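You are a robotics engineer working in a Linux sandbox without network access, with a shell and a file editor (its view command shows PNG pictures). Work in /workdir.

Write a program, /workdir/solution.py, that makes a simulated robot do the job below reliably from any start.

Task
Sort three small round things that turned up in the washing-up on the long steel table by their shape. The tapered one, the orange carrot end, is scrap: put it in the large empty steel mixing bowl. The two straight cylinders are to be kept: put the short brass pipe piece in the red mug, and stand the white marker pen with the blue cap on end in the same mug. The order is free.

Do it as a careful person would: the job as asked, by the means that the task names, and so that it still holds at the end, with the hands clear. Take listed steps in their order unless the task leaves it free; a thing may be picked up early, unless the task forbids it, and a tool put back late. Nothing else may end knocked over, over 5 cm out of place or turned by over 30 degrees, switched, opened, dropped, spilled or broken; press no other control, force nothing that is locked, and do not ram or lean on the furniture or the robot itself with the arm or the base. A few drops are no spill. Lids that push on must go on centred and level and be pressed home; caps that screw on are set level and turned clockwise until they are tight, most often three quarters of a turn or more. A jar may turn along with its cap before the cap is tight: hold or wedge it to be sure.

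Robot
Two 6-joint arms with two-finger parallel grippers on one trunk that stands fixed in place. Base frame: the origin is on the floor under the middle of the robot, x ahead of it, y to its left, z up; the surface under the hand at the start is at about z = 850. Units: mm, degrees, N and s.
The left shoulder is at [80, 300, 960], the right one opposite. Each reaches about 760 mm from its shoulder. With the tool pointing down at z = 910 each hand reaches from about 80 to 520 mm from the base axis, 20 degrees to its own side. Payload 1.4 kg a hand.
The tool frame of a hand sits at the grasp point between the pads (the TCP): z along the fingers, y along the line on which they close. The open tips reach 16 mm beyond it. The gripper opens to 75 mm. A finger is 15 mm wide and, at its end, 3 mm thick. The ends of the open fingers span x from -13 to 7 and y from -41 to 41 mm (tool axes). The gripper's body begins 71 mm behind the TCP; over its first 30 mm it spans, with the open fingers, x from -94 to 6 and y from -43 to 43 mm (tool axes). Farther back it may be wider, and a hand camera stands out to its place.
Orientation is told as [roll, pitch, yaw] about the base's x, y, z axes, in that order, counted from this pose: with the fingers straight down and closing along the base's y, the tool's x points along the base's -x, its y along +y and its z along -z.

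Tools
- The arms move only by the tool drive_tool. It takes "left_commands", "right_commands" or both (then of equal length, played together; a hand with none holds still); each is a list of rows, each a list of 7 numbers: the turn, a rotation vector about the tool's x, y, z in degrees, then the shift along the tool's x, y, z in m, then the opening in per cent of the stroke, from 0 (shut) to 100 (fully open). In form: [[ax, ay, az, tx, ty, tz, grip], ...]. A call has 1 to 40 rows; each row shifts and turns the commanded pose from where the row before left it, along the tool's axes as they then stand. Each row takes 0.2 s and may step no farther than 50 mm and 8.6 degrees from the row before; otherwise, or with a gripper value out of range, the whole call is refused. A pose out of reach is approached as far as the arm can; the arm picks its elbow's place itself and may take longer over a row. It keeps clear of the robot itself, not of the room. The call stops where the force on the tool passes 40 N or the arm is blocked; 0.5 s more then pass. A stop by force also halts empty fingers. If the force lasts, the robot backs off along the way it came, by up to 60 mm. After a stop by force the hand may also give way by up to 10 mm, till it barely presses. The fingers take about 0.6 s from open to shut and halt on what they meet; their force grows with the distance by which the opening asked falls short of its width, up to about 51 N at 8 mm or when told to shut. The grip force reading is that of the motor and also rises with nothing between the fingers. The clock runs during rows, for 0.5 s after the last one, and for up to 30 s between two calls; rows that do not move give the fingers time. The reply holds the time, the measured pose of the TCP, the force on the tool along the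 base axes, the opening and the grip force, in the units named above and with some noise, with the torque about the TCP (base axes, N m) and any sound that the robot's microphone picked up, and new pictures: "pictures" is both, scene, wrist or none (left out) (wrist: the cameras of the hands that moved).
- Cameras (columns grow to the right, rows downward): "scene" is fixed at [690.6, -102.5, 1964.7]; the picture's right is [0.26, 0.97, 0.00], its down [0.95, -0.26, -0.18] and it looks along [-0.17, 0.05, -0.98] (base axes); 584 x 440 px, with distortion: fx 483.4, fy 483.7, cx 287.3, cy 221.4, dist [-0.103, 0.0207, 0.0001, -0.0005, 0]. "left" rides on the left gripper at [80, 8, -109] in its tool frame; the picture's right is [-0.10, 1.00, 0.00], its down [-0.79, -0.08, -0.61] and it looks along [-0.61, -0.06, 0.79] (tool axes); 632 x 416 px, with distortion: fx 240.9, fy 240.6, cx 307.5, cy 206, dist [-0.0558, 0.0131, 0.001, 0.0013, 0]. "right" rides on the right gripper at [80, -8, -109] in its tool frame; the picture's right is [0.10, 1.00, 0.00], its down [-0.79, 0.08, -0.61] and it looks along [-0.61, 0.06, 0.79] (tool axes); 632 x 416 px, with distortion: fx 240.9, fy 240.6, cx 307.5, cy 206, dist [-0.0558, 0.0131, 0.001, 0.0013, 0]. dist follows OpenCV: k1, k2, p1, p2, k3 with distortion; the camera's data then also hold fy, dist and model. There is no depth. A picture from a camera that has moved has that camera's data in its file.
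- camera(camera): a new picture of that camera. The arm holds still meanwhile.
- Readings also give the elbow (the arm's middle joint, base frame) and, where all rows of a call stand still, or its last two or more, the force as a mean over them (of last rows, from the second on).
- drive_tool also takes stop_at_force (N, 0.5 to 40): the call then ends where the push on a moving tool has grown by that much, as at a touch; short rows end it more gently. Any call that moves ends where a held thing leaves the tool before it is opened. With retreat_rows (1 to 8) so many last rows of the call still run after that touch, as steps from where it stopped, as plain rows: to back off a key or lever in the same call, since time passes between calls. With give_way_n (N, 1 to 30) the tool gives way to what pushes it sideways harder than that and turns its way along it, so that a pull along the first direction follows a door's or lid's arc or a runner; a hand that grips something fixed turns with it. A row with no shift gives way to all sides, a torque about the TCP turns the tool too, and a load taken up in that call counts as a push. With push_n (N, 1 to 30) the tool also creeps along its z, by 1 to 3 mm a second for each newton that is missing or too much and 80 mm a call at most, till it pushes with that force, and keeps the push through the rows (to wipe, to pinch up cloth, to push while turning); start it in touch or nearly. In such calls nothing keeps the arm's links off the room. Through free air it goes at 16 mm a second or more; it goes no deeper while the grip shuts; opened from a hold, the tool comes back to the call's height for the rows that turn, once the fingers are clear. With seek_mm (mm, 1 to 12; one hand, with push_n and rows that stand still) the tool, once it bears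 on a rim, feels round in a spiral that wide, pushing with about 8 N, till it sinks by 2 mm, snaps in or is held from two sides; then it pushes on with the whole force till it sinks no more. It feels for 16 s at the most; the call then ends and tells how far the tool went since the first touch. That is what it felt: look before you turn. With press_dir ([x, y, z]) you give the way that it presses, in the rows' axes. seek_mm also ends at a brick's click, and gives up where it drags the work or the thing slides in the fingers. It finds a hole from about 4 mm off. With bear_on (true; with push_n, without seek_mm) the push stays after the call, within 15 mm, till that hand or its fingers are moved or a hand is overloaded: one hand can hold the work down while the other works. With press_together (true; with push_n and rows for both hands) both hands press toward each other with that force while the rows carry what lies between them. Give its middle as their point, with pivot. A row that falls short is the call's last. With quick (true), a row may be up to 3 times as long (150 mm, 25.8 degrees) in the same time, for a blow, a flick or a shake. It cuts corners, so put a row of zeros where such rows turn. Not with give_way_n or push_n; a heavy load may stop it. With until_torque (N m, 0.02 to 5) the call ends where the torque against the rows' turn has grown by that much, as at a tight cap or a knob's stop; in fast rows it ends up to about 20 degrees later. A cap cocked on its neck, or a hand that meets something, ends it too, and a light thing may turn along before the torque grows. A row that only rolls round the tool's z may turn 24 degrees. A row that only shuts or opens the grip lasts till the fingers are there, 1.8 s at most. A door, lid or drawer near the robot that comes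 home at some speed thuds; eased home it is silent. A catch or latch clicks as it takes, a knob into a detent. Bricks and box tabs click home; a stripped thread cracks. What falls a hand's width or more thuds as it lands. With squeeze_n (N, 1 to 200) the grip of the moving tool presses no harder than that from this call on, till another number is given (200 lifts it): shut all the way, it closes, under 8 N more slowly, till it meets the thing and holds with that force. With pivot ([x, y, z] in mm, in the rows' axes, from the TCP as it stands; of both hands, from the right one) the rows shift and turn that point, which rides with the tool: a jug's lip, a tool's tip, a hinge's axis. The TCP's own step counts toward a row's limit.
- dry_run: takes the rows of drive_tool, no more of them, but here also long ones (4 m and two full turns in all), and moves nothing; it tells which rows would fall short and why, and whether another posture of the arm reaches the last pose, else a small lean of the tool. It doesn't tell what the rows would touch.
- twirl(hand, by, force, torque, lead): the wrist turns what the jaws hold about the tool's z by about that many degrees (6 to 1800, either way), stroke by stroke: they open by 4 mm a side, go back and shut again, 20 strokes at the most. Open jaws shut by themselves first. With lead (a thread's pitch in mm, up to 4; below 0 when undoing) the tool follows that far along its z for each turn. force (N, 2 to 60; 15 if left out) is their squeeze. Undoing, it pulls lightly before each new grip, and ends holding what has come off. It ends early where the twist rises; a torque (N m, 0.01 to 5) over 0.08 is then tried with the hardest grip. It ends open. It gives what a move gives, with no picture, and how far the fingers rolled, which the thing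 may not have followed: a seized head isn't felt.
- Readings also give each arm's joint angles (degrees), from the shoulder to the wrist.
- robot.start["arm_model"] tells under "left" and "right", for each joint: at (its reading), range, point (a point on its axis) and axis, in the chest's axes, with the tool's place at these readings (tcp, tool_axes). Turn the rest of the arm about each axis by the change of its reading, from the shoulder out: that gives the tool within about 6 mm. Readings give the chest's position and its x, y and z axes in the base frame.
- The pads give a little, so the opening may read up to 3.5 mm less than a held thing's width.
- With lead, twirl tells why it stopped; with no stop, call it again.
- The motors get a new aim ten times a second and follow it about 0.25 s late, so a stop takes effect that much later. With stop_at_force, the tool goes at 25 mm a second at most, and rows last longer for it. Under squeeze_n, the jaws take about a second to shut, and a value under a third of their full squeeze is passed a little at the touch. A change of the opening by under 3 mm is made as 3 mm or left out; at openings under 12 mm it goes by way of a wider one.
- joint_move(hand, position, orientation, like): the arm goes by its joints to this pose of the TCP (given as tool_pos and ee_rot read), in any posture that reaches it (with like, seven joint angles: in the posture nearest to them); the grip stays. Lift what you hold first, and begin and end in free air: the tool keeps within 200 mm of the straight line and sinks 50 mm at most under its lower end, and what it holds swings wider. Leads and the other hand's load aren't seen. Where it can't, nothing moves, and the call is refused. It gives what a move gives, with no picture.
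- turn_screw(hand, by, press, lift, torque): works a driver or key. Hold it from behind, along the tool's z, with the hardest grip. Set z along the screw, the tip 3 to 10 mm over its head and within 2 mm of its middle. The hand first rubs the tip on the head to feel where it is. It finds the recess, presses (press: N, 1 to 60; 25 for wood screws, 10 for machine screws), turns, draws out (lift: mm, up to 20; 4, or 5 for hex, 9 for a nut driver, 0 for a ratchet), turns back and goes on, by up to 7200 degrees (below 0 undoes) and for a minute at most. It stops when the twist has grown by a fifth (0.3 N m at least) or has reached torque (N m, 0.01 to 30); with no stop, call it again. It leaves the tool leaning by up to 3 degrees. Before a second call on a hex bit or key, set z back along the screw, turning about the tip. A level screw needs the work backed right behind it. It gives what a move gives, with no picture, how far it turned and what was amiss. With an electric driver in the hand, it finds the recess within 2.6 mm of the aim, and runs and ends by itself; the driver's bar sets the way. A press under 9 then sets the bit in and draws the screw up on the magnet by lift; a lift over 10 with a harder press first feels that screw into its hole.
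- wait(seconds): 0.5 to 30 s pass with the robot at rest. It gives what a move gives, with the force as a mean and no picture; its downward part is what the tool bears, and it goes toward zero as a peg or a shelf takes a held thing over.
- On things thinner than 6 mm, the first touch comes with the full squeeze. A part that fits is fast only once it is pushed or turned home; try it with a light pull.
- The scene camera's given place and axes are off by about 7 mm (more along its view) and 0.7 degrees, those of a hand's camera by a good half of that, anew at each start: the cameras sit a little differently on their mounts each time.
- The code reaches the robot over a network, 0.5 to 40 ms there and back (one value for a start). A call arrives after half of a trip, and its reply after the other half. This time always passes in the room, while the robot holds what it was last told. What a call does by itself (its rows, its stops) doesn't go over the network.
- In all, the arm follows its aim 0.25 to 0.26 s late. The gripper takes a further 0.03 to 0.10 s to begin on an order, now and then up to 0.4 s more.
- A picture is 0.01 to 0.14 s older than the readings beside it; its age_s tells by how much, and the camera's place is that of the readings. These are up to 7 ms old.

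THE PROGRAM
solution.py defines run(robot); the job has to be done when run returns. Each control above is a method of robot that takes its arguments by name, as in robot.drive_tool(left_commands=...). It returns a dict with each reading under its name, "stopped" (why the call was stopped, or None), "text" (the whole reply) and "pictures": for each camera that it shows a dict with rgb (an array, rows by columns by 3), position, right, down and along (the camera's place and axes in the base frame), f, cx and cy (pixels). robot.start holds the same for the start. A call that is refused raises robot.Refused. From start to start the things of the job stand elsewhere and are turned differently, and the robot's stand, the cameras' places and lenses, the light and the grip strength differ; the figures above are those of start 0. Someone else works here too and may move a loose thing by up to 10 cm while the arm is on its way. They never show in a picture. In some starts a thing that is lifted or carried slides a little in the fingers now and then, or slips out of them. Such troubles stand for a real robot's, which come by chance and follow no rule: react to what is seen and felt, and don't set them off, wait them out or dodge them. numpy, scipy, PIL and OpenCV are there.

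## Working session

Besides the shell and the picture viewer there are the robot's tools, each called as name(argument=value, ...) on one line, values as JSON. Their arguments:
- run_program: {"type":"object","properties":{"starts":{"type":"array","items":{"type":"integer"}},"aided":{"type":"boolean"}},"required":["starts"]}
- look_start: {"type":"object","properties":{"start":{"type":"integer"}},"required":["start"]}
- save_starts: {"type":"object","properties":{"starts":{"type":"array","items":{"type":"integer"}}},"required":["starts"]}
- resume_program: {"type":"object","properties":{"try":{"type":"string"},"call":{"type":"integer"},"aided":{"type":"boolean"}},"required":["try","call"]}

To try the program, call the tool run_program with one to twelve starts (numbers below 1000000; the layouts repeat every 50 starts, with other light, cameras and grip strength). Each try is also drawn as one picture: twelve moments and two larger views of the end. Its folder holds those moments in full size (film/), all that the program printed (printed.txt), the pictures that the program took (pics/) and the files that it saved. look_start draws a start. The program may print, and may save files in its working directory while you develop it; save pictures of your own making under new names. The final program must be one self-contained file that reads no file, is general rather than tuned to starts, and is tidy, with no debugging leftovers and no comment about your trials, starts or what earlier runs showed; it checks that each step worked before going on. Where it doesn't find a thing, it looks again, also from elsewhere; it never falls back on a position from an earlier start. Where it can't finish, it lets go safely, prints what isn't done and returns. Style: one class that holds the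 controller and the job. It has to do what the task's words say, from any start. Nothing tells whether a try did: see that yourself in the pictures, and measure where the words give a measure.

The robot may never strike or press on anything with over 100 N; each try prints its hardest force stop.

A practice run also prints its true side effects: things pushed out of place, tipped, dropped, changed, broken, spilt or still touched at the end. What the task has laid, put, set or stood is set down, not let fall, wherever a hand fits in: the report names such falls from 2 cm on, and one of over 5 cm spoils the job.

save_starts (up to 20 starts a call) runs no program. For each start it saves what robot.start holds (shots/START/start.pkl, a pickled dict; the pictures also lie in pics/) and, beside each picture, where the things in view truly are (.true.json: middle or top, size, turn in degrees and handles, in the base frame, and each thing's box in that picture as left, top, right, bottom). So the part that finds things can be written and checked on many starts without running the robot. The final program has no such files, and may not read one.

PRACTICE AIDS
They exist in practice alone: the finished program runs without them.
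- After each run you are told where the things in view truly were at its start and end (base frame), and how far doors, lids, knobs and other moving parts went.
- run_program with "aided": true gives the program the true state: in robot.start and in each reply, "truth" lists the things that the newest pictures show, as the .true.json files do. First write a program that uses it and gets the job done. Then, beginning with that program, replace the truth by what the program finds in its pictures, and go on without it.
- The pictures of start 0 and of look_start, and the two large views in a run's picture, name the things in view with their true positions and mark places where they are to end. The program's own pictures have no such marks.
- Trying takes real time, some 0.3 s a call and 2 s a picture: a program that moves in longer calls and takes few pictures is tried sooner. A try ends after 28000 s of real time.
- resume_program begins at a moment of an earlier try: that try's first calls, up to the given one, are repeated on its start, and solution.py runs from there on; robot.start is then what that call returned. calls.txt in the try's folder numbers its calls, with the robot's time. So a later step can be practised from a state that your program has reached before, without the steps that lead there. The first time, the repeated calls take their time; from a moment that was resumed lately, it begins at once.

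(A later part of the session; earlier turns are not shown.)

```bash
cd /workdir/dev && wc -l p1.py p2.py p3.py && cat p1.py
```

```text
  465 p1.py
  442 p2.py
  791 p3.py
 1698 total
"""Put the carrot end in the mixing bowl, and the brass pipe piece and the marker pen in the red mug.

Things are found by matching their outlines in the pictures. One Kalman filter holds their
places together with the errors of the arms' readings and of the scene camera. Grasps, set-downs
and paths are chosen by testing a model of the hand against a model of the table's contents.
Units are mm and degrees, in the base frame unless said otherwise.
"""
from contextlib import suppress
from copy import copy
from functools import cache, partial

import cv2
import numpy as np
from scipy.spatial import ConvexHull
from scipy.spatial.transform import Rotation

ACROSS, UP = np.array([0.0, 1.0, 0.0]), np.array([0.0, 0.0, 1.0])
HANDS = ("left", "right")
SIDE = {"left": 1.0, "right": -1.0}
OTHER = {"left": "right", "right": "left"}

# Arm. Joints are counted alike for both arms: swing, shoulder, elbow, wrist pitch, yaw and roll.
UPPER_ARM, FOREARM, FOREARM_BEND, WRIST_LINK = 264.0, 252.2, 13.76, 74.0
WRIST_IN_TOOL = np.array([-44.0, 0.0, -166.3])
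TOOL_DOWN = np.diag([-1.0, 1.0, -1.0])
JOINT_LOW = np.array([-100.0, -70.0, 27.0, -82.0, -80.0, -111.0])
JOINT_HIGH = np.array([100.0, 105.0, 165.0, 83.0, 80.0, 111.0])
MID_POSTURE = np.array([-20.0, 35.0, 65.0, 45.0, 0.0, 0.0])
FRICTION_LAG = np.array([0.2, 0.65, 0.35, 0.35, 0.28, 0.25])
MOST_BIAS = np.array([10.0, 10.0, 14.0, 2.0, 2.0, 2.0])
PARKED = np.array([35.0, -24.0, 115.5, 13.5, 0.0, 0.0])
LINK_SPHERES = np.array([[2, 2, 0, 0], [0, 4, 0, 0], [0, 3, 1, 0], [0, 2, 2, 0], [0, 1, 3, 0], [0, 0, 4, 0],
                         [0, 0, 2, 2]]) / 4
LINK_RADIUS, STROKE = 40.0, 75.0

# Hand, in the tool frame; a finger's y counts from its gripping face.
FINGER_OUTLINE = np.array([[8.3, 18.0, -43.0], [7.9, 6.65, -15.0], [7.55, 2.0, 12.75], [5.6, 0.0, 14.4],
                           [-4.5, 0.0, 13.7], [-17.5, 0.0, -1.5], [-38.0, 1.1, -24.7]])
FINGER_FRONT = np.array([[7.5, 15.0], [9.0, -58.0]])
FINGER_BACK = np.array([[2.0, 16.0], [-4.5, 14.5], [-17.5, -1.0], [-42.0, -26.0], [-62.0, -39.0], [-90.0, -47.0]])
FINGER_THICKNESS = ([-63.0, -15.0, 13.0], [26.0, 6.7, 3.0])
PAD, FINGER_TIP = np.array([1.0, 0.0, 9.0]), np.array([2.0, 0.0, 15.0])
HAND_MIDDLE, HAND_RADIUS = np.array([-10.0, 0.0, -90.0]), 125.0
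CAMERA_IN_TOOL = {"left": np.array([80.0, 7.8, -110.8]), "right": np.array([80.0, -7.8, -110.8])}

# Room. The crates, with a parcel on top, stand a fixed way behind the table's front edge and left of the bowl.
TABLE, MUG_FLOOR, BOWL_FLOOR = 850.0, 857.0, 853.0
FREE_DEPTH, CRATE_TOP, PARCEL_TOP, CRATE_SPAN = 260.0, 1190.0, 1260.0, (120.0, 650.0)
MUG_WALL, HANDLE_OFFSET = np.array([[34.0, 850.0], [37.1, 940.0]]), 57.0
BOWL_WALL = np.array([[100.0, 850.0], [122.0, 858.0], [138.0, 875.0], [153.0, 905.0], [171.0, 960.0], [182.5, 964.0]])

# Things, as parts turned about their axis: (colour, [(height, radius), ...]).
SHAPES = {
    "mug": [("red", [(-44.5, 35.4), (-41.2, 36.1), (45.3, 39.2), (47.0, 37.2)]), ("hole", [(45.6, 35.2)])],
    "pen": [("blue", [(19.0, 10.5), (58.1, 10.6)]), ("white", [(-65.7, 9.5), (17.1, 9.5)]),
            ("white", [(58.1, 8.4), (65.5, 7.8)])],
    "carrot": [("orange", [(-15.5, 14.4), (-9.4, 15.6), (-1.7, 15.9), (17.3, 13.6)])],
    "pipe": [("brass", [(-20.5, 10.4), (19.7, 10.6)]), ("brass", [(-3.6, 14.8), (2.5, 14.8)]),
             ("hole", [(19.4, 7.2)])],
}
HALF_LENGTH = {"mug": 46.0, "pen": 66.5, "carrot": 17.0, "pipe": 20.0}
RADIUS = {"mug": 39.0, "pen": 11.0, "carrot": 16.5, "pipe": 15.0}
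LYING_HEIGHT = {"pen": 10.0, "carrot": 15.5, "pipe": 13.5}
SQUEEZE = {"mug": 25.0, "pen": 30.0, "carrot": 12.0, "pipe": 45.0}
LEAST_WIDTH = {"pen": 13.0, "carrot": 22.0, "pipe": 15.0}
GOALS = {"pipe": "mug", "carrot": "bowl", "pen": "mug"}

# Plans. A clearance counts as enough from SAFE on and earns no more than ROOMY. A load is best
# carried over a LANE that far behind the table's front edge, where it could be picked up again.
SAFE, ROOMY, TRAVEL_CLEARANCE, LANE = 6.0, 18.0, 30.0, 110.0
AZIMUTHS, PUSH = np.arange(-150.0, 151.0, 6.0), 50.0
MOST_ROUNDS, MOST_SETBACKS = 36, 12

# Filter state. Per arm: joint offsets, joint scale errors, a shift in the base frame, a shift in
# the tool frame, and a passing shift and turn. Then the scene camera's shift and turn, and each
# thing's x, y and yaw.
ARM_SPREAD = np.array([1.0, 1.5, 1.5, 3.0, 3.0, 3.0] + [1.2] * 6 + [10.0] * 3 + [2.5] * 3 + [1.2] * 3 + [0.35] * 3)
SCENE_SPREAD = np.array([5.0, 5.0, 8.0, 0.5, 0.5, 0.5])
NEW_THING_SPREAD = np.array([15.0, 15.0, 12.0])
SLOTS = {"left": np.arange(24), "right": np.arange(24, 48), "scene": np.arange(48, 54),
         **{name: np.arange(54 + 3 * i, 57 + 3 * i) for i, name in enumerate(SHAPES)}}
MATCHED = 0.3


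# ---------------------------------------------------------------- geometry

def unit(v):
    return v / np.maximum(np.linalg.norm(v, axis=-1, keepdims=True), 1e-12)


def ramp(value, zero, one):
    return np.clip((value - zero) / (one - zero), 0.0, 1.0)


def turn(vector):
    return Rotation.from_rotvec(vector, degrees=True).as_matrix()


def turn_between(first, second):
    """Rotation vector, in the base frame, that takes the first axes to the second."""
    return Rotation.from_matrix(second @ np.swapaxes(first, -1, -2)).as_rotvec(degrees=True)


def heading(angle):
    angle = np.radians(angle)
    return np.stack([np.cos(angle), np.sin(angle), np.zeros_like(angle)], -1)


def bearing(v):
    return np.degrees(np.arctan2(v[..., 1], v[..., 0]))


def grid(*ranges):
    return np.stack(np.meshgrid(*ranges, indexing="ij"), -1).reshape(-1, len(ranges)).astype(float)


def tool_axes(azimuth, tilt, roll=None):
    """Tool axes with the fingers tilted from straight down towards azimuth. A roll leans them sideways."""
    ahead, tilt = heading(azimuth), np.radians(tilt)[..., None]
    x, z = -np.cos(tilt) * ahead - np.sin(tilt) * UP, np.sin(tilt) * ahead - np.cos(tilt) * UP
    axes = np.stack([x, np.cross(z, x), z], -1)
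    return axes if roll is None else turn(roll[:, None] * ahead) @ axes


def axes_about(axis):
    x = unit(np.cross(ACROSS if abs(axis[1]) < 0.7 else UP, axis))
    return np.column_stack([x, np.cross(axis, x), axis])


def rings(profile, count=32):
    circle = heading(np.arange(count) * 360.0 / count)
    return np.vstack([radius * circle + height * UP for height, radius in profile])


def resample(line, step):
    """Evenly spaced points along a polyline, with both of its ends."""
    length = np.r_[0.0, np.cumsum(np.linalg.norm(np.diff(line, axis=0), axis=1))]
    at = np.linspace(0.0, length[-1], int(np.ceil(length[-1] / step)) + 1)
    return np.column_stack([np.interp(at, length, column) for column in line.T])


def ends_of(name, centre, axis):
    return centre + np.outer([-1, 1], HALF_LENGTH[name] * axis)


def cylinder_gap(points, centre, axis, half_length, radius):
    offset = points - centre
    along = offset @ axis
    end = np.abs(along) - half_length
    side = np.sqrt(np.maximum(np.einsum("...i,...i", offset, offset) - along ** 2, 0.0)) - radius
    return np.minimum(np.maximum(end, side), 0.0) + np.hypot(np.maximum(end, 0.0), np.maximum(side, 0.0))


def wall_gap(points, middle, profile):
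    """Distance to the wall of a vessel, given as (radius, z) points about an upright axis."""
    radius, z = np.hypot(points[..., 0] - middle[0], points[..., 1] - middle[1]), points[..., 2]
    gap = np.inf
    for start, step in zip(profile, np.diff(profile, axis=0)):
        t = np.clip(((radius - start[0]) * step[0] + (z - start[1]) * step[1]) / (step @ step), 0.0, 1.0)
        gap = np.minimum(gap, np.hypot(radius - start[0] - t * step[0], z - start[1] - t * step[1]))
    return gap - 2.1


def hand_model(opening):
    """Spheres (x, y, z, radius) in the tool frame that stand for the fingers, body and camera."""
    edges = np.vstack([resample(FINGER_FRONT, 4.0), resample(FINGER_BACK, 5.0)])
    outer = np.vstack([edges, [[-4, 0], [-8, -14], [-8, -30], [-22, -22], [-22, -40], [-42, -45]]])
    inner = edges[edges[:, 1] > -20][::2]
    finger = np.vstack([np.column_stack([outer[:, 0], np.interp(outer[:, 1], *FINGER_THICKNESS), outer[:, 1]]),
                        np.column_stack([inner[:, 0], np.zeros(len(inner)), inner[:, 1]])]) + [0, opening / 2, 0]
    fingers = np.vstack([finger, finger * [1, -1, 1]])
    width = max(32.0, opening / 2 + 14)
    plate = grid(np.linspace(-82, -3, 5), np.linspace(-width, width, 5), [-70], [14])
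    motor = grid([-44], [0], [-105, -135, -165], [38])
    camera = [[0, 0, -110, 12], [22, 0, -110, 12], [44, 0, -110, 12], [62, 0, -110, 14], [80, -8, -110, 21],
              [80, 8, -110, 21]]
    return np.vstack([np.column_stack([fingers, np.zeros(len(fingers))]), plate, motor, camera])


def load_model(name, centre, axis):
    """Points on a held thing, in the form of hand_model."""
    profile = [ring for colour, part in SHAPES[name] if colour != "hole" for ring in resample(np.array(part), 16.0)]
    points = rings(profile, 8) @ axes_about(axis).T + centre
    return np.column_stack([points, np.zeros(len(points))])


def make_hold(name, upright, tilt, shift, yaw):
    """A thing's centre and axis in the tool frame when gripped so far above or beyond its centre.

    A lying thing is turned by yaw from the way that the hand faces.
    """
    axes = tool_axes(0.0, np.float64(tilt))
    if upright:
        pad = np.array([2.0, 0.0, 8.0] if name == "pipe" else [0.0, 0.0, 3.0])
        return pad - shift * axes[2], axes[2]
    axis, lowest_tip = heading(yaw) @ axes, ((hand_model(0.0)[:40, :3] - PAD) @ axes[2]).min()
    return PAD - shift * axis - max(0.0, 3.0 - lowest_tip - LYING_HEIGHT[name]) * axes[2], axis


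def grasp_styles(name, axis, to_mug):
    """Kinds of grasp, as (shift, yaw, room between the fingers, cost, rows of the hand's azimuth, skew and roll).

    Fingers that close askew turn the pen into line. A short thing stays as it lies.
    """
    azimuths, skews = bearing(axis) + np.array([0.0, 180.0]), [-10, 0, 10]
    if name == "pen":
        return [(shift, 0.0, room, 0.0, grid(azimuths, angles, [0]))
                for shift in ([44.0, -44.0] if to_mug else [0.0, -25.0, -50.0])
                for room, angles in ((21.0, skews), (45.0, [-40, -30, -20, 20, 30, 40]))]
    if abs(axis[2]) > 0.5:
        azimuths, skews = AZIMUTHS, [0]
        holds = [(HALF_LENGTH[name] - 4.5, 0.0, 0.0)] if name == "pipe" else [(3.0, 0.0, 0.0), (9.0, 0.0, 2.0)]
    else:
        holds = [(shift, 0.0, 0.0) for shift in ([0.0, 13.0, -13.0] if name == "pipe" else [0.0])]
        holds += [(0.0, 90.0, 5.0)] + [(0.0, yaw, 9.0) for yaw in (-60.0, -30.0, 30.0, 60.0)]
    return [(shift, yaw, room, cost + tightness, grid(azimuths - yaw, skews, rolls)) for shift, yaw, cost in holds
            for room, tightness, rolls in ((22.0, 0.0, [0]), (13.0, 5.0, np.arange(-24, 25, 8)))]


def ways_in(_, axes):
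    """Where the empty hand may come from, counted from its place, the likeliest first."""
    return 65.0 * unit(np.array([0.5, 1.0, 0.0, 9.0])[:, None] * UP - axes[:, None, :, 2])


def best_of(plans):
    plans = [plan for plan in plans if plan and np.isfinite(plan["score"])]
    return max(plans, key=lambda plan: plan["score"], default=None)


def deepest_in_mug(model, centre):
    """How far ahead of the mug's axis a load's centre goes, and how high, to get lowest; model is in room axes."""
    options = grid(np.arange(0.0, 21.0, 2.0), [0.0], np.arange(0.0, 60.0, 2.0))
    points = model[:, :3] - [centre[0], centre[1], model[:, 2].min() - MUG_FLOOR] + options[:, None]
    gap = (wall_gap(points, (0.0, 0.0), MUG_WALL) - model[:, 3]).min(1).reshape(11, -1)
    gap = np.minimum.accumulate(gap[:, ::-1], axis=1)[:, ::-1].ravel()
    return options[np.argmin(options[:, 2] - 0.1 * options[:, 0] + 100 * np.maximum(3.0 - gap, 0.0))]


# ---------------------------------------------------------------- kinematics

def arm_base(hand):
    return np.array([60.0, 300.0 * SIDE[hand], 960.0])


def arm_direction(swing, elevation):
    elevation = np.radians(elevation)[..., None]
    return np.cos(elevation) * heading(swing) + np.sin(elevation) * UP


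def arm_line(hand, joints):
    """The places of the shoulder, the elbow and the two wrist joints."""
    swing, shoulder, elbow, pitch = np.moveaxis(joints, -1, 0)[:4]
    links = [20.0 * heading(swing), UPPER_ARM * arm_direction(swing, 90 - shoulder),
             FOREARM * arm_direction(swing, 90 - shoulder - elbow + FOREARM_BEND),
             WRIST_LINK * arm_direction(swing, 90 - shoulder - elbow - pitch)]
    return arm_base(hand) + np.cumsum(np.stack(links, -2), -2)


def forward(hand, joints):
    swing, shoulder, elbow, pitch, yaw, roll = np.moveaxis(joints, -1, 0)
    link = 90 - shoulder - elbow - pitch
    yaw, roll = np.radians(yaw)[..., None], np.radians(roll)[..., None]
    z = np.cos(yaw) * arm_direction(swing, link) + np.sin(yaw) * heading(swing + 90)
    under = arm_direction(swing, link - 90)
    x = np.cos(roll) * under + np.sin(roll) * np.cross(z, under)
    axes = np.stack([x, np.cross(z, x), z], -1)
    return arm_line(hand, joints)[..., 3, :] - axes @ WRIST_IN_TOOL, axes


def inverse(hand, position, axes):
    """Joints for a tool pose, elbow up; out of reach gives a straight arm."""
    wrist = position + axes @ WRIST_IN_TOOL - arm_base(hand)
    swing, z = bearing(wrist), axes[..., 2]
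    link = np.arctan2(z[..., 2], (z * heading(swing)).sum(-1))
    out = np.hypot(wrist[..., 0], wrist[..., 1]) - 20.0 - WRIST_LINK * np.cos(link)
    rise = wrist[..., 2] - WRIST_LINK * np.sin(link)
    span = np.hypot(out, rise)
    upper = np.arctan2(rise, out) + np.arccos(
        np.clip((UPPER_ARM ** 2 + span ** 2 - FOREARM ** 2) / (2 * UPPER_ARM * span), -1.0, 1.0))
    fore = np.degrees(np.arctan2(rise - UPPER_ARM * np.sin(upper), out - UPPER_ARM * np.cos(upper))) - FOREARM_BEND
    upper, link = np.degrees(upper), np.degrees(link)
    over = arm_direction(swing, link + 90)
    yaw = np.degrees(np.arcsin(np.clip((z * heading(swing + 90)).sum(-1), -1.0, 1.0)))
    roll = np.degrees(np.arctan2((axes[..., 1] * over).sum(-1), -(axes[..., 0] * over).sum(-1)))
    return np.stack([swing, 90 - upper, upper - fore, fore - link, yaw, roll], -1)


def joint_margins(joints):
    return np.minimum(joints - JOINT_LOW, JOINT_HIGH - joints)


def jacobian(function, x, indices=None):
    value = function(x)
    result = np.zeros((len(value), len(x)))
    for i in range(len(x)) if indices is None else indices:
        result[:, i] = (function(x + 0.01 * (np.arange(len(x)) == i)) - value) / 0.01
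    return value, result


def adjust(residual, weights, start, prior, covariance, indices=None, tolerance=1.0):
    """Robust Kalman update, iterated from start. Returns the new estimate and its covariance."""
    information, x = np.linalg.inv(covariance), start
    for _ in range(3):
        value, slope = jacobian(residual, x, indices)
        weight = weights / (1 + (value / tolerance) ** 2)
        total = information + slope.T @ (weight[:, None] * slope)
        x = x - np.linalg.solve(total, slope.T @ (weight * value) + information @ (x - prior))
    return x, np.linalg.inv(total)


# ---------------------------------------------------------------- pictures

def project(camera, points):
    local = (points - camera["position"]) @ camera["axes"]
    depth = np.maximum(local[..., 2], 1.0)
    x, y = np.clip(local[..., 0] / depth, -2.0, 2.0), np.clip(local[..., 1] / depth, -2.0, 2.0)
    k1, k2, p1, p2, k3 = camera["dist"]
    r2 = x * x + y * y
    radial = 1 + r2 * (k1 + r2 * (k2 + r2 * k3))
    return np.stack([camera["f"] * (x * radial + 2 * p1 * x * y + p2 * (r2 + 2 * x * x)) + camera["cx"],
                     camera["fy"] * (y * radial + p1 * (r2 + 2 * y * y) + 2 * p2 * x * y) + camera["cy"]], -1)


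def back_project(camera, pixels, height):
    """Where the pixels' rays meet the level plane at this height; far away if they don't."""
    matrix = np.array([[camera["f"], 0, camera["cx"]], [0, camera["fy"], camera["cy"]], [0, 0, 1]])
    flat = cv2.undistortPoints(np.reshape(pixels, (-1, 1, 2)).astype(float), matrix, np.array(camera["dist"], float))
    rays = np.column_stack([flat[:, 0], np.ones(len(flat))]) @ camera["axes"].T
    drop = max(camera["position"][2] - height, 1.0)
    return camera["position"] + rays * (drop / np.maximum(-rays[:, 2:], 1e-4))


def in_picture(image, pixels):
    return np.all((pixels > 3) & (pixels < np.array(image.shape[1::-1]) - 4), axis=-1)


def sample(image, pixels, method=cv2.INTER_LINEAR):
    pixels = pixels.astype(np.float32)
    return cv2.remap(image, pixels[..., 0], pixels[..., 1], method, borderMode=cv2.BORDER_REPLICATE)


def likeness(rgb, colour):
    """How well pixels have the named colour, from 0 to 1."""
    red, green, blue = np.moveaxis(rgb, -1, 0)
    top = rgb.max(-1)
    saturation = (top - rgb.min(-1)) / (np.abs(top) + 12)
    if colour == "white":
        return ramp(saturation, 0.3, 0.15) * ramp(top, 60, 120)
    middle, width, least = {"red": (-2, 12, 0.15), "orange": (20, 12, 0.35), "brass": (46, 20, 0.15),
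                            "blue": (-126, 20, 0.3)}[colour]
    hue = np.degrees(np.arctan2(1.732 * (green - blue), 2 * red - green - blue))
    return ramp(saturation, least, least + 0.2) * ramp(np.abs(hue - middle), 1.25 * width, 0.75 * width)


def make_view(picture):
    """A picture with a map of each colour's strength and the gradients of those maps."""
    rgb = picture["rgb"].astype(np.float32)
    chroma = rgb.max(-1) - rgb.min(-1)
    maps = {colour: likeness(rgb, colour) * chroma for colour in ("red", "orange", "brass", "blue")}
    maps.update(white=rgb.mean(-1), hole=-rgb[..., 0], dark=-100 * np.log(rgb.mean(-1) + 15))
    slopes = {}
    for colour, strength in maps.items():
        smooth = cv2.GaussianBlur(strength.astype(np.float32), (0, 0), 0.9)
        slopes[colour] = np.dstack([cv2.Sobel(smooth, -1, 1, 0), cv2.Sobel(smooth, -1, 0, 1)]) / 8
    lens = {key: picture[key] for key in ("f", "fy", "cx", "cy", "dist")}
    axes = Rotation.from_matrix(np.column_stack([picture["right"], picture["down"], picture["along"]])).as_matrix()
    return {"rgb": rgb, "maps": maps, "slopes": slopes,
            "camera": dict(lens, position=np.array(picture["position"], float), axes=axes)}


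def normals(camera, points, tangents):
    along = unit(project(camera, points + 0.1 * tangents) - project(camera, points))
    return along[..., ::-1] * [1, -1]


def outline(camera, name, centre, axis):
    """A thing's outline as seen: per part its colour, points on it, and outward normals in the picture."""
    parts = []
    for colour, profile in SHAPES[name]:
        points = rings(profile) @ axes_about(axis).T + centre
        local = (points - camera["position"]) @ camera["axes"]
        if local[:, 2].min() < 8 or (colour == "hole" and axis @ unit(camera["position"] - points.mean(0)) < 0.15):
            continue
        flat = local[:, :2] / local[:, 2:] * camera["f"]
        hull = cv2.convexHull(flat.astype(np.float32), returnPoints=False)[:, 0]
        parts.append((colour, points[hull], flat[hull], local[hull, 2]))
    result = []
    for colour, points, flat, depth in parts:
        length = np.r_[0.0, np.cumsum(np.linalg.norm(np.roll(flat, -1, 0) - flat, axis=1))]
        count = int(np.clip(length[-1] / 2.5, 16, 160))
        at = (np.arange(count) + 0.5) * length[-1] / count
        first = np.searchsorted(length, at) - 1
        second = (first + 1) % len(flat)
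        t = ((at - length[first]) / np.diff(length)[first])[:, None]
        spots = flat[first] + t * (flat[second] - flat[first])
        t = t * depth[first, None] / (t * depth[first, None] + (1 - t) * depth[second, None])
        keep = np.ones(count, bool)
        for other_colour, _, other, _ in parts:
            if other is not flat and other_colour != "hole" and colour not in ("blue", "hole"):
                sides, offset = unit(np.roll(other, -1, 0) - other), spots[:, None] - other
                keep &= (offset[..., 0] * sides[:, 1] - offset[..., 1] * sides[:, 0]).max(1) > 0.3
        if keep.any():
            chords = (points[second] - points[first])[keep]
            on_edge = points[first][keep] + t[keep] * chords
            result.append((colour, on_edge, normals(camera, on_edge, unit(chords))))
    return result


def edge_score(view, colour, pixels, outward):
    """From 0 to 1: how sharply the colour ends at these pixels, going outward."""
    fall = -(sample(view["slopes"][colour], pixels) * outward).sum(-1)
    fall = np.maximum(fall, -0.7 * fall if colour == "white" else 0.0)
    return fall / (fall + 10) * in_picture(view["rgb"], pixels)


def slide(view, camera, edges, radius):
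    """The shift in the picture, within radius, at which an outline fits best, and its score."""
    steps = np.linspace(-radius, radius, 2 * int(np.clip(radius / 1.4, 2, 22)) + 1)
    shifts, score, count = grid(steps, steps), 0.0, 0
    for colour, points, outward in edges:
        every = max(1, len(points) // 30)
        pixels = project(camera, points[::every]) + shifts[:, None]
        score = score + edge_score(view, colour, pixels, outward[::every]).mean(1) * len(points)
        count += len(points)
    if not count:
        return np.zeros(2), 0.0
    best = np.argmax(score * (1 - 0.08 * (shifts ** 2).sum(1) / radius ** 2))
    return shifts[best], score[best] / count


def find_edges(view, colour, pixels, outward, reach):
    """Along each normal, how far off the edge of that colour lies, and how clear it is."""
    steps = np.arange(-reach - 2.5, reach + 2.6, 0.5)
    lines = pixels[:, None] + steps[:, None] * outward[:, None]
    across = 0.8 * (outward[:, ::-1] * [1, -1])[:, None]
    rgb = sum(sample(view["rgb"], lines + side * across, cv2.INTER_CUBIC) for side in (-1, 0, 1)) / 3
    change = (np.linalg.norm(rgb[:, 6:-4] - rgb[:, 4:-6], axis=-1)
              + np.linalg.norm(rgb[:, 7:-3] - rgb[:, 3:-7], axis=-1) / 2)
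    if colour == "hole":
        fitting = ramp((rgb[:, 8:-2, 0] + 10) / np.maximum(rgb[:, 2:-8, 0] + 10, 1.0), 1.05, 1.4)
    else:
        like = likeness(rgb, colour)
        fitting = np.maximum(like[:, :-10], like[:, 2:-8]) * (1 - 0.75 * np.maximum(like[:, 9:-1], like[:, 10:]))
    peak = (change >= np.roll(change, 1, 1)) & (change > np.roll(change, -1, 1))
    peak[:, [0, -1]] = False
    clear, steps, row = peak * fitting * change / (change + 40), steps[5:-5], np.arange(len(pixels))
    best = np.clip((clear * np.exp(-0.5 * (steps / reach) ** 2)).argmax(1), 1, len(steps) - 2)
    before, top, after = (change[row, best + k] for k in (-1, 0, 1))
    fine = np.clip(0.5 * (before - after) / np.minimum(before - 2 * top + after, -1e-6), -0.5, 0.5)
    return steps[best] + 0.5 * fine, clear[row, best]


def behind_hand(eye, points, opening):
    """Which points the hand hides from its own camera; all in the tool frame."""
    rays = points - eye
    hidden = (rays[:, 0] < 0) & (eye[2] + rays[:, 2] * (12 - eye[0]) / np.minimum(rays[:, 0], -1e-6) < -50)
    finger = np.vstack([grid([-6, 9], [0, 4], [16]), grid([-72, 10], [0, 27], [-60])]) + [0, opening / 2, 0]
    for side in (-1, 1):
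        faces = ConvexHull(finger * [1, side, 1]).equations
        rate = rays @ faces[:, :3].T
        t = -(faces[:, :3] @ eye + faces[:, 3]) / np.where(np.abs(rate) < 1e-9, 1e-9, rate)
        hidden |= np.where(rate < 0, t, 0.0).max(1) < np.where(rate > 0, t, 1.0).min(1)
    return hidden
```

```bash
cd /workdir/dev && cat p2.py
```

```text
class Sorter:
    """The controller and the job."""

    def __init__(self, robot):
        self.robot = robot
        self.reading = robot.start
        self.random = np.random.default_rng(0)
        self.command = {hand: self.read_pose(hand) for hand in HANDS}
        self.grip = dict.fromkeys(HANDS, 100.0)
        self.bias = {hand: np.zeros(6) for hand in HANDS}
        self.way_out = {}
        self.mount = {}
        self.state = np.zeros(66)
        self.covariance = np.diag(np.r_[ARM_SPREAD, ARM_SPREAD, SCENE_SPREAD, np.tile(NEW_THING_SPREAD, 4)] ** 2)
        self.last_look = {}
        self.pitch = {}
        self.handle = 0.0
        self.bowl = None
        self.front_pixel = None
        self.front = None
        self.scene = None
        self.held = None
        self.taken = set()
        self.in_mug = {}
        self.mug_home = None
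        self.setbacks = 0
        self.unfinished = []
        for hand in HANDS:
            self.bound_arm_error(hand)

    # ------------------------------------------------------------ the model of the arms

    def read_pose(self, hand):
        axes = Rotation.from_euler("xyz", self.reading[hand + "_ee_rot"], degrees=True).as_matrix() @ TOOL_DOWN
        return np.array(self.reading[hand + "_tool_pos"], float), axes

    def joints(self, hand):
        return inverse(hand, *self.read_pose(hand))

    def opening(self, hand):
        return self.reading[hand + "_opening"]

    def true_pose(self, hand, joints=None, state=None):
        """Where the tool truly is at these joint readings."""
        joints = self.joints(hand) if joints is None else joints
        error = (self.state if state is None else state)[SLOTS[hand]]
        middle = MID_POSTURE * [SIDE[hand], 1, 1, 1, 1, 1]
        position, axes = forward(hand, joints + error[:6] + error[6:12] * (joints - middle) / 60)
        return position + error[12:15] + axes @ error[15:18] + error[18:21], turn(error[21:]) @ axes

    def joints_for(self, hand, position, axes):
        """The joint readings at which the tool truly has this pose."""
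        error = self.state[SLOTS[hand]]
        middle = MID_POSTURE * [SIDE[hand], 1, 1, 1, 1, 1]
        axes = turn(-error[21:]) @ axes
        joints = inverse(hand, position - error[12:15] - axes @ error[15:18] - error[18:21], axes)
        readings = (joints - error[:6] + error[6:12] * middle / 60) / (1 + error[6:12] / 60)
        readings[..., 2] = np.where(joints[..., 2] < FOREARM_BEND + 1, FOREARM_BEND, readings[..., 2])
        return readings

    def body(self, hand, joints, model):
        """Centres and radii of spheres for a model in the tool frame and for the arm's links."""
        position, axes = self.true_pose(hand, joints)
        points = position[..., None, :] + model[:, :3] @ np.swapaxes(axes, -1, -2)
        return (np.concatenate([points, LINK_SPHERES @ arm_line(hand, joints)], -2),
                np.r_[model[:, 3], np.full(len(LINK_SPHERES), LINK_RADIUS)])

    def bound_arm_error(self, hand):
        """Tell the filter that the readings are good to some millimetres at the fingertips."""
        joints = MID_POSTURE * [SIDE[hand], 1, 1, 1, 1, 1]
        self.state, self.covariance = adjust(
            lambda state: self.true_pose(hand, joints, state)[0] - forward(hand, joints)[0],
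            np.full(3, 1 / 6.0 ** 2), self.state, self.state, self.covariance, SLOTS[hand])

    # ------------------------------------------------------------ seeing

    def picture(self, eye):
        return make_view(self.robot.camera(camera=eye)["pictures"][eye])

    def camera(self, eye, view, state=None):
        state = self.state if state is None else state
        given = view["camera"]
        if eye == "scene":
            error = state[SLOTS[eye]]
            return dict(given, position=given["position"] + error[:3], axes=turn(error[3:]) @ given["axes"])
        position, axes = self.true_pose(eye, state=state)
        mount = self.mount[eye]
        return dict(mount, position=position + axes @ mount["position"], axes=axes @ mount["axes"])

    def calibrate_mount(self, hand):
        """Find where the hand's camera sits from the outline of the fingers at two openings."""
        line = resample(FINGER_OUTLINE, 2.5)
        middles, tangents = (line[1:] + line[:-1]) / 2, unit(np.diff(line, axis=0))
        shots = []
        for opening in (35.0, STROKE):
            self.set_opening(hand, opening)
            shots.append((self.picture(hand), self.opening(hand)))
        given = shots[0][0]["camera"]
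        mount = dict(given, position=CAMERA_IN_TOOL[hand], axes=self.read_pose(hand)[1].T @ given["axes"])
        for steps in (np.arange(-13.0, 13.1, 1.0), np.arange(-1.6, 1.7, 0.2)):
            shifts, score = grid(steps, steps, steps), 0.0
            for view, opening in shots:
                for side in (-1, 1):
                    points = (middles + [0, opening / 2, 0]) * [1, side, 1]
                    outward = -side * normals(mount, points, tangents * [1, side, 1])
                    score = score + edge_score(view, "dark", project(mount, points - shifts[:, None]), outward).mean(1)
            mount["position"] = mount["position"] + shifts[np.argmax(score)]
        self.mount[hand] = mount

    def pose(self, name, place=None, pitch=None):
        """Centre and axis of a thing at rest, from its x, y and yaw and its axis' pitch."""
        x, y, yaw = self.state[SLOTS[name]] if place is None else place
        pitch = self.pitch[name] if pitch is None else pitch
        height = HALF_LENGTH[name] if pitch else LYING_HEIGHT[name]
        return np.array([x, y, TABLE + height]), np.sign(pitch) * UP if pitch else heading(yaw)

    def held_pose(self):
        position, axes = self.true_pose(self.held["hand"])
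        return position + axes @ self.held["centre"], axes @ self.held["axis"]

    def behind_crates(self, camera, points):
        """Which points the crates hide from a camera high above them."""
        rays = camera["position"] - points
        x, y, _ = (points + rays * (PARCEL_TOP - points[:, 2:]) / rays[:, 2:] - [self.front, self.bowl[1], 0.0]).T
        return (x > FREE_DEPTH) & (y > CRATE_SPAN[0]) & (y < CRATE_SPAN[1])

    def unhidden(self, eye, view, camera, name, edges):
        """The stretches of a thing's outline that are in the picture, hidden by nothing known and not in shadow."""
        holder = self.held["hand"] if self.held and self.held["name"] == name else None
        blockers = [gap for key, gap in self.obstacles().items() if key not in (name, "table", "surroundings")]
        if self.held and not holder:
            load, size = self.held_pose(), self.held["name"]
            blockers.append(lambda points: cylinder_gap(points, *load, HALF_LENGTH[size], RADIUS[size]))
        arms = [self.body(hand, self.joints(hand), hand_model(self.opening(hand))) for hand in HANDS if hand != eye]
        result = []
        for colour, points, outward in edges:
            keep = in_picture(view["rgb"], project(camera, points))
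            length = np.linalg.norm(camera["position"] - points, axis=1)[:, None, None]
            sight = unit(camera["position"] - points)[:, None]
            along = np.minimum(length, 320.0) * np.linspace(0.02, 0.95, 70)[:, None]
            doubt = 0.5 + (0.0 if eye == "scene" else 0.04) * along[..., 0]
            for gap in blockers:
                keep &= (gap(points[:, None] + sight * along) > doubt).all(1)
            for spheres, radii in arms:
                offset = spheres - points[:, None]
                nearest = np.clip((offset * sight).sum(-1, keepdims=True), 0.0, length) * sight
                keep &= (np.linalg.norm(offset - nearest, axis=-1) - radii).min(1) > 8.0
            if eye == "scene":
                keep &= ~self.behind_crates(camera, points)
            else:
                mount = self.mount[eye]
                in_tool = (points - camera["position"]) @ camera["axes"] @ mount["axes"].T + mount["position"]
                keep &= ~behind_hand(mount["position"], in_tool, self.opening(eye) + 2 * (holder == eye))
                if holder == eye and colour == "white":
                    keep &= np.linalg.norm(in_tool - PAD, axis=1) > 28.0
            if keep.any():
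                result.append((colour, points[keep], outward[keep]))
        return result

    def fit(self, eye, view, layout, start, prior, covariance, indices=None, reaches=(3.0, 2.0), shift=0.0):
        """Fit outlines to a picture. layout(x) gives the camera and each thing's centre and axis.

        Returns x, its covariance, and for each thing the share of its outline that lies on edges.
        """
        x, updated, support = start, covariance, {}
        for reach in reaches:
            camera, poses = layout(x)
            marks, weights = [], []
            for name, (centre, axis) in poses.items():
                hits = []
                for colour, points, outward in self.unhidden(eye, view, camera, name,
                                                             outline(camera, name, centre, axis)):
                    pixels = project(camera, points) + shift
                    offset, clear = find_edges(view, colour, pixels, outward, reach)
                    along = (points - centre) @ axis
                    marks.append((name, along[:, None], points - centre - along[:, None] * axis,
                                  pixels + offset[:, None] * outward, outward))
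                    weights.append(clear / 4)
                    hits.append(ramp(clear, 0.05, 0.3) * ramp(np.abs(offset), 1.8, 0.8))
                support[name] = np.concatenate(hits).mean() if hits else 0.0
            if not marks:
                break

            def residual(guess):
                lens, places = layout(guess)
                return np.concatenate([
                    ((project(lens, places[key][0] + along * places[key][1] + radial) - target) * outward).sum(1)
                    for key, along, radial, target, outward in marks])

            tolerance = max(0.3 * reach, np.linalg.norm(shift))
            x, updated = adjust(residual, np.concatenate(weights), x, prior, covariance, indices, tolerance)
            shift = 0.0
        return x, updated, support

    def fit_state(self, eye, view, names, prior, **options):
        def layout(state):
            return self.camera(eye, view, state), {name: self.pose(name, state[SLOTS[name]]) for name in names}

        indices = np.concatenate([SLOTS[key] for key in [eye, *names]])
        self.state, self.covariance, support = self.fit(eye, view, layout, self.state, *prior, indices, **options)
        return support

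    def possible(self, name, eye, spots, slack=0.0):
        """Which spots lie on the free part of the table. A hand's camera searches only near a thing's last place."""
        depth = spots[:, 0] - self.front
        keep = (depth > -25) & (depth < FREE_DEPTH + slack - (20 if name == "pipe" else -15))
        keep &= (spots[:, 1] > self.bowl[1] - BOWL_WALL[-1, 0]) & (spots[:, 1] < 520 + slack)
        if name in self.pitch and eye != "scene":
            keep &= np.linalg.norm(spots - self.pose(name)[0][:2], axis=1) < 130 + HALF_LENGTH[name] + slack
        if name != "mug" and "mug" in self.pitch:
            keep &= np.linalg.norm(spots - self.pose("mug")[0][:2], axis=1) > 40
        return keep

    def guesses(self, name, eye, view, camera):
        """Places (x, y, yaw) and pitches at which a thing might be, from where its colour shows."""
        strength = view["maps"][SHAPES[name][0][0]]
        rows, columns = np.nonzero(strength > 22)
        if not len(rows):
            return []
        spots = back_project(camera, np.column_stack([columns, rows]), TABLE + LYING_HEIGHT.get(name, 46.0))[:, :2]
        keep = self.possible(name, eye, spots)
        spots, mass, seeds = spots[keep], strength[rows, columns][keep] ** 2, []
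        size = max(RADIUS[name], 20.0)
        while len(spots) and len(seeds) < 6:
            cell = np.unique(np.floor(spots / size), axis=0, return_inverse=True)[1].ravel()
            seed = spots[cell == np.argmax(np.bincount(cell, mass))].mean(0)
            for _ in range(3):
                near = np.linalg.norm(spots - seed, axis=1) < 1.3 * size
                seed = np.average(spots[near], axis=0, weights=mass[near])
            seeds.append(seed)
            spots, mass = spots[~near], mass[~near]
        attitudes = {"mug": [(0, 90)], "pen": [(yaw, 0) for yaw in range(0, 360, 10)],
                     "pipe": [(0, 90)] + [(yaw, 0) for yaw in range(0, 360, 30)],
                     "carrot": [(0, 90)] + [(yaw, 0) for yaw in range(0, 360, 30)]}[name]
        lever = 38.0 if name == "pen" else 0.0
        return [(np.r_[seed - lever * heading(float(yaw))[:2], yaw], pitch)
                for seed in seeds for yaw, pitch in attitudes]

    def search(self, name, eye, view):
        """The best match for a thing anywhere in a picture, as (support, place, pitch), or None."""
        camera, ranked = self.camera(eye, view), []
        for place, pitch in self.guesses(name, eye, view, camera):
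            centre, axis = self.pose(name, place, pitch)
            radius = max(0.7 * RADIUS[name], 9.0) * camera["f"] / np.linalg.norm(centre - camera["position"])
            shift, score = slide(view, camera, outline(camera, name, centre, axis), radius)
            place = np.r_[back_project(camera, project(camera, centre) + shift, centre[2])[0, :2], place[2]]
            ranked.append((score, place, pitch))
        ranked.sort(key=lambda entry: -entry[0])
        best, least = None, 0.6 if eye == "scene" and name != "pen" else 0.45
        for score, place, pitch in [r for r in ranked if r[2]][:3] + [r for r in ranked if not r[2]][:3]:
            if score < 0.5 * MATCHED:
                continue
            place, _, support = self.fit(eye, view, lambda x: (camera, {name: self.pose(name, x, pitch)}), place,
                                         place, np.diag(NEW_THING_SPREAD ** 2), reaches=(5.0, 3.0, 2.0, 2.0))
            share, score, _ = self.match(name, eye, view, self.pose(name, place, pitch), 1.0)
            support = support[name] * (1.0 if pitch or name == "pen" else 0.88)
            if share > 0.4 and score > MATCHED and support > least and self.possible(name, eye, place[None, :2], 15)[0]:
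                best, least = (support, place, pitch), support
        return best

    def match(self, name, eye, view, pose, radius):
        """The share of a thing's outline that is in sight, its score, and the shift that fits best."""
        camera = self.camera(eye, view)
        whole = outline(camera, name, *pose)
        edges = self.unhidden(eye, view, camera, name, whole)
        shift, score = slide(view, camera, edges, radius)
        return sum(len(part[1]) for part in edges) / max(sum(len(part[1]) for part in whole), 1), score, shift

    def filling(self, name, eye, view):
        """How well a thing's colour fills its outline. That tells even where its edges are lost in the dark."""
        camera, (centre, axis) = self.camera(eye, view), self.pose(name)
        edges = [part for part in outline(camera, name, centre, axis) if part[0] == SHAPES[name][0][0]]
        inner = [(colour, points + 0.35 * (points.mean(0) - points), outward) for colour, points, outward in edges]
        fits = [likeness(sample(view["rgb"], project(camera, points[None])), colour)[0]
                for colour, points, _ in self.unhidden(eye, view, camera, name, inner)]
        return np.concatenate(fits).mean() if fits else 0.0

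    def place_anew(self, name, place, pitch):
        slots = SLOTS[name]
        self.state[slots], self.pitch[name] = place, pitch
        self.covariance[slots, :] = self.covariance[:, slots] = 0.0
        self.covariance[slots, slots] = NEW_THING_SPREAD ** 2

    def age(self, eye):
        """Let the filter forget what may have changed since the last look."""
        for name in SHAPES:
            self.covariance[SLOTS[name], SLOTS[name]] += 0.3
        if eye == "scene":
            return
        joints, slots = self.joints(eye), SLOTS[eye][18:]
        keep = np.exp(-np.abs(joints - self.last_look.get(eye, joints)).sum() / 50 - 0.05)
        self.last_look[eye] = joints
        self.state[slots] *= keep
        self.covariance[slots, :] *= keep
        self.covariance[:, slots] *= keep
        self.covariance[slots, slots] += (1 - keep ** 2) * ARM_SPREAD[18:] ** 2

    def look(self, eye, wanted=(), view=None):
        """Take a picture and update the filter. Returns the things seen, those gone, and those it is unsure of.

        Wanted things are also searched for afresh, in case they have moved or fallen over. A thing is unsure
        where its colour shows in its place but its edges don't.
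        """
        view = view or self.picture(eye)
        self.age(eye)
        prior, seen, gone, unsure = (self.state.copy(), self.covariance.copy()), [], [], []
        for name in [name for name in SHAPES if name in self.pitch]:
            slope = jacobian(lambda x: project(self.camera(eye, view, x), self.pose(name, x[SLOTS[name]])[0]),
                             self.state, np.r_[SLOTS[eye], SLOTS[name]])[1]
            spread = np.sqrt(np.linalg.eigvalsh(slope @ self.covariance @ slope.T)[-1])
            share, score, shift = self.match(name, eye, view, self.pose(name), min(3 * spread + 4, 60.0))
            if share > 0.25 and score > MATCHED:
                seen.append(name)
                self.fit_state(eye, view, [name], (self.state, self.covariance), reaches=(4.0,), shift=shift)
            elif share > 0.6:
                gone.append(name)
        support = self.fit_state(eye, view, seen, prior, reaches=(3.0, 2.0, 2.0))
        doubtful = [name for name in seen if support[name] < 0.35]
        if doubtful:
            seen, gone = [name for name in seen if name not in doubtful], gone + doubtful
            self.state = prior[0].copy() if not seen else self.state
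            self.fit_state(eye, view, seen, prior, reaches=(3.0, 2.0))
        for name in [name for name in SHAPES if name in gone or name in wanted]:
            found, to_beat = self.search(name, eye, view), support[name] + 0.12 if name in seen else 0.0
            if name in self.pitch and name not in seen and self.filling(name, eye, view) > 0.7:
                unsure, to_beat = unsure + [name], 0.62
            if found and found[0] > to_beat:
                self.place_anew(name, *found[1:])
                self.fit_state(eye, view, [name], (self.state, self.covariance))
                seen.append(name)
        if self.held and self.held["hand"] == eye:
            self.measure_hold(eye, view)
        return set(seen), set(gone) - set(seen + unsure), set(unsure) - set(seen)

    def measure_hold(self, eye, view):
        """Measure how the held thing sits between the fingers.

        The hand's own camera lies in the plane in which the thing can swing, so there a swing counts only on
        clear evidence. The other hand's camera sees it from the side.
        """
        name, own = self.held["name"], eye == self.held["hand"]
        centre, axis = self.held["grasp"] if own else (self.held["centre"], self.held["axis"])
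        (position, axes), camera = self.true_pose(self.held["hand"]), self.camera(eye, view)
        pivot, normal = centre + (PAD - centre) @ axis * axis, np.cross(axis, ACROSS)

        def hold(x):
            slip, aside, dip, swing, skew = x
            turned = turn(swing * ACROSS + skew * normal)
            return pivot + turned @ (centre - pivot + slip * axis + dip * normal) + aside * ACROSS, turned @ axis

        def layout(x):
            middle, direction = hold(x)
            return camera, {name: (position + axes @ middle, axes @ direction)}

        def best_shift(x):
            edges = self.unhidden(eye, view, camera, name, outline(camera, name, *layout(x)[1][name]))
            return slide(view, camera, edges, 7.0)

        def attempt(start, spread):
            x, _, support = self.fit(eye, view, layout, start, start, np.diag(np.square(spread)),
                                     reaches=(4.0, 3.0, 2.0), shift=best_shift(start)[0])
            return support[name], hold(x)

        loose = [4.0, 2.0, 2.0, 6.0, 1.0] if own else [5.0, 1.0, 6.0, 6.0, 0.5]
        spread, enough, lead = ([3.0, 2.0, 1.5, 0.6, 1.0], 0.45, 0.25) if own else (loose, 0.8, 0.05)
        support, pose = max((attempt(np.array([slip, 0.0, 0.0, 0.0, 0.0]), spread)
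                             for slip in ((0.0, -5.0, 5.0) if own else (0.0,))), key=lambda result: result[0])
        if support < enough:
            starts = grid(np.arange(-20, 21, 5), [0], [-5, 0, 5], np.arange(-48, 49, 8), [0])
            scores = [best_shift(x)[1] - 0.001 * np.abs(x).sum() for x in starts]
            other_support, other = attempt(starts[np.argmax(scores)], loose)
            if other_support > max(support + lead, 0.55):
                support, pose, self.held["grasp"] = other_support, other, other
        if support > 0.42:
            self.held["centre"], self.held["axis"] = pose
            if not own:
                self.held["grasp"] = pose

    def find_bowl(self):
        """The bowl's middle, from its rim in the last scene picture."""
        camera, circle = self.camera("scene", self.scene), heading(np.arange(0.0, 360.0, 5.0))
        middle, rim = np.array([600.0, 0.0, BOWL_WALL[-1, 1]]), BOWL_WALL[-1, 0] * circle
        for offsets in (grid(np.arange(-180, 181, 5), np.arange(-480, 481, 5), [0]),
                        grid(np.arange(-6, 7), np.arange(-6, 7), [0])):
            pixels = project(camera, (middle + offsets)[:, None] + rim)
            outward = normals(camera, middle + rim, np.cross(UP, circle))
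            slope = sample(self.scene["slopes"]["dark"], pixels)
            across, along = (np.abs((slope * way).sum(-1)) for way in (outward, outward[:, ::-1] * [1, -1]))
            fall = np.maximum(across - 4 * along, 0.0)
            middle = middle + offsets[np.argmax((fall / (fall + 3)).mean(1))]
        return middle[:2]

    def find_front(self):
        """A pixel on the table's front edge. That runs under the bowl's flank, the crates' top edge behind it."""
        camera = self.camera("scene", self.scene)
        xs, score = self.bowl[0] - np.arange(BOWL_WALL[0, 0] - 18.0, BOWL_WALL[-1, 0], 2.0), 1.0
        ys = self.bowl[1] + np.arange(230.0, 600.0, 6.0)
        for offset, power in (([0.0, 0.0, TABLE], 1.0), ([FREE_DEPTH, 0.0, CRATE_TOP], 0.5)):
            strip = grid(xs, ys, [0]).reshape(len(xs), -1, 3) + offset
            shade = 100 * np.log(sample(self.scene["rgb"], project(camera, strip)) + 15)
            step = np.linalg.norm(sum(np.roll(shade, k, 0) - np.roll(shade, -k, 0) for k in range(1, 5)), axis=-1)
            score = score * np.convolve(np.median(step, axis=1), np.ones(5), "same") ** power
        return project(camera, np.array([xs[7 + np.argmax(score[7:-7])], ys.mean(), TABLE]))

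    def find_handle(self):
        """The direction of the mug's handle; one that doesn't show lies behind the crates or the mug."""
        camera, centre = self.camera("scene", self.scene), self.pose("mug")[0]
        angles = np.arange(0.0, 360.0, 4.0)
        loop = np.array([[48, 30], [56, 30], [63, 28], [68, 20], [68, 8]], float)
        points = centre + loop[:, :1] * heading(angles)[:, None] + loop[:, 1:] * UP
        aside = 13.0 * heading(angles + 90)[:, None]
        red = [sample(self.scene["maps"]["red"].astype(np.float32), project(camera, points + k * aside))
               for k in (-1, 0, 1)]
        score = np.maximum(red[1] - np.maximum(red[0], red[2]), 0.0).mean(1)
        hidden = 0.0 if self.behind_crates(camera, points[:, 2]).any() else bearing(centre - camera["position"])
        self.handle = angles[np.argmax(score)] if score.max() > 10 else hidden

    def look_into_mug(self):
        """What shows inside the mug's rim in the last scene picture, and how far off its axis.

        Brass has more green than blue even in the red light there. A standing pipe's top is a ring round a dark hole.
        """
        camera, middle = self.camera("scene", self.scene), self.pose("mug")[0]
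        spots = grid(np.arange(-30.0, 31.0), np.arange(-30.0, 31.0), [0.0])
        apart, shown = np.linalg.norm(spots, axis=1), {}
        mouth = middle + spots[apart < 30.5] + HALF_LENGTH["mug"] * UP
        if self.behind_crates(camera, mouth).any():
            return shown
        pixels = project(camera, mouth)
        rgb = sample(self.scene["rgb"], pixels[None])[0]
        brass = (rgb[:, 1] - rgb[:, 2]) / (rgb[:, 0] + 30)
        pen = np.maximum(likeness(rgb, "white"), likeness(rgb, "blue") * ramp(np.ptp(rgb, axis=1), 15, 35)).sum()
        if np.percentile(brass, 96) > 0.085:
            tops = np.r_[middle[:2], MUG_FLOOR + 2 * HALF_LENGTH["pipe"]] + spots[apart < 21, None]
            ring, hole = (np.log(sample(self.scene["rgb"], project(camera, tops + rings([(0, radius)])))[..., 1] + 5)
                          for radius in (9.0, 3.5))
            contrast = np.percentile(ring, 25, axis=1) - hole.mean(1)
            patch = back_project(camera, pixels[brass > np.percentile(brass, 92)].mean(0), MUG_FLOOR + 25.0)
            shown["pipe"] = (tops[np.argmax(contrast), 0] if contrast.max() > 0.95 else patch[0])[:2] - middle[:2]
        if pen > 30:
            shown["pen"] = np.zeros(2)
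        return {name: spot for name, spot in shown.items() if name in self.taken}
```

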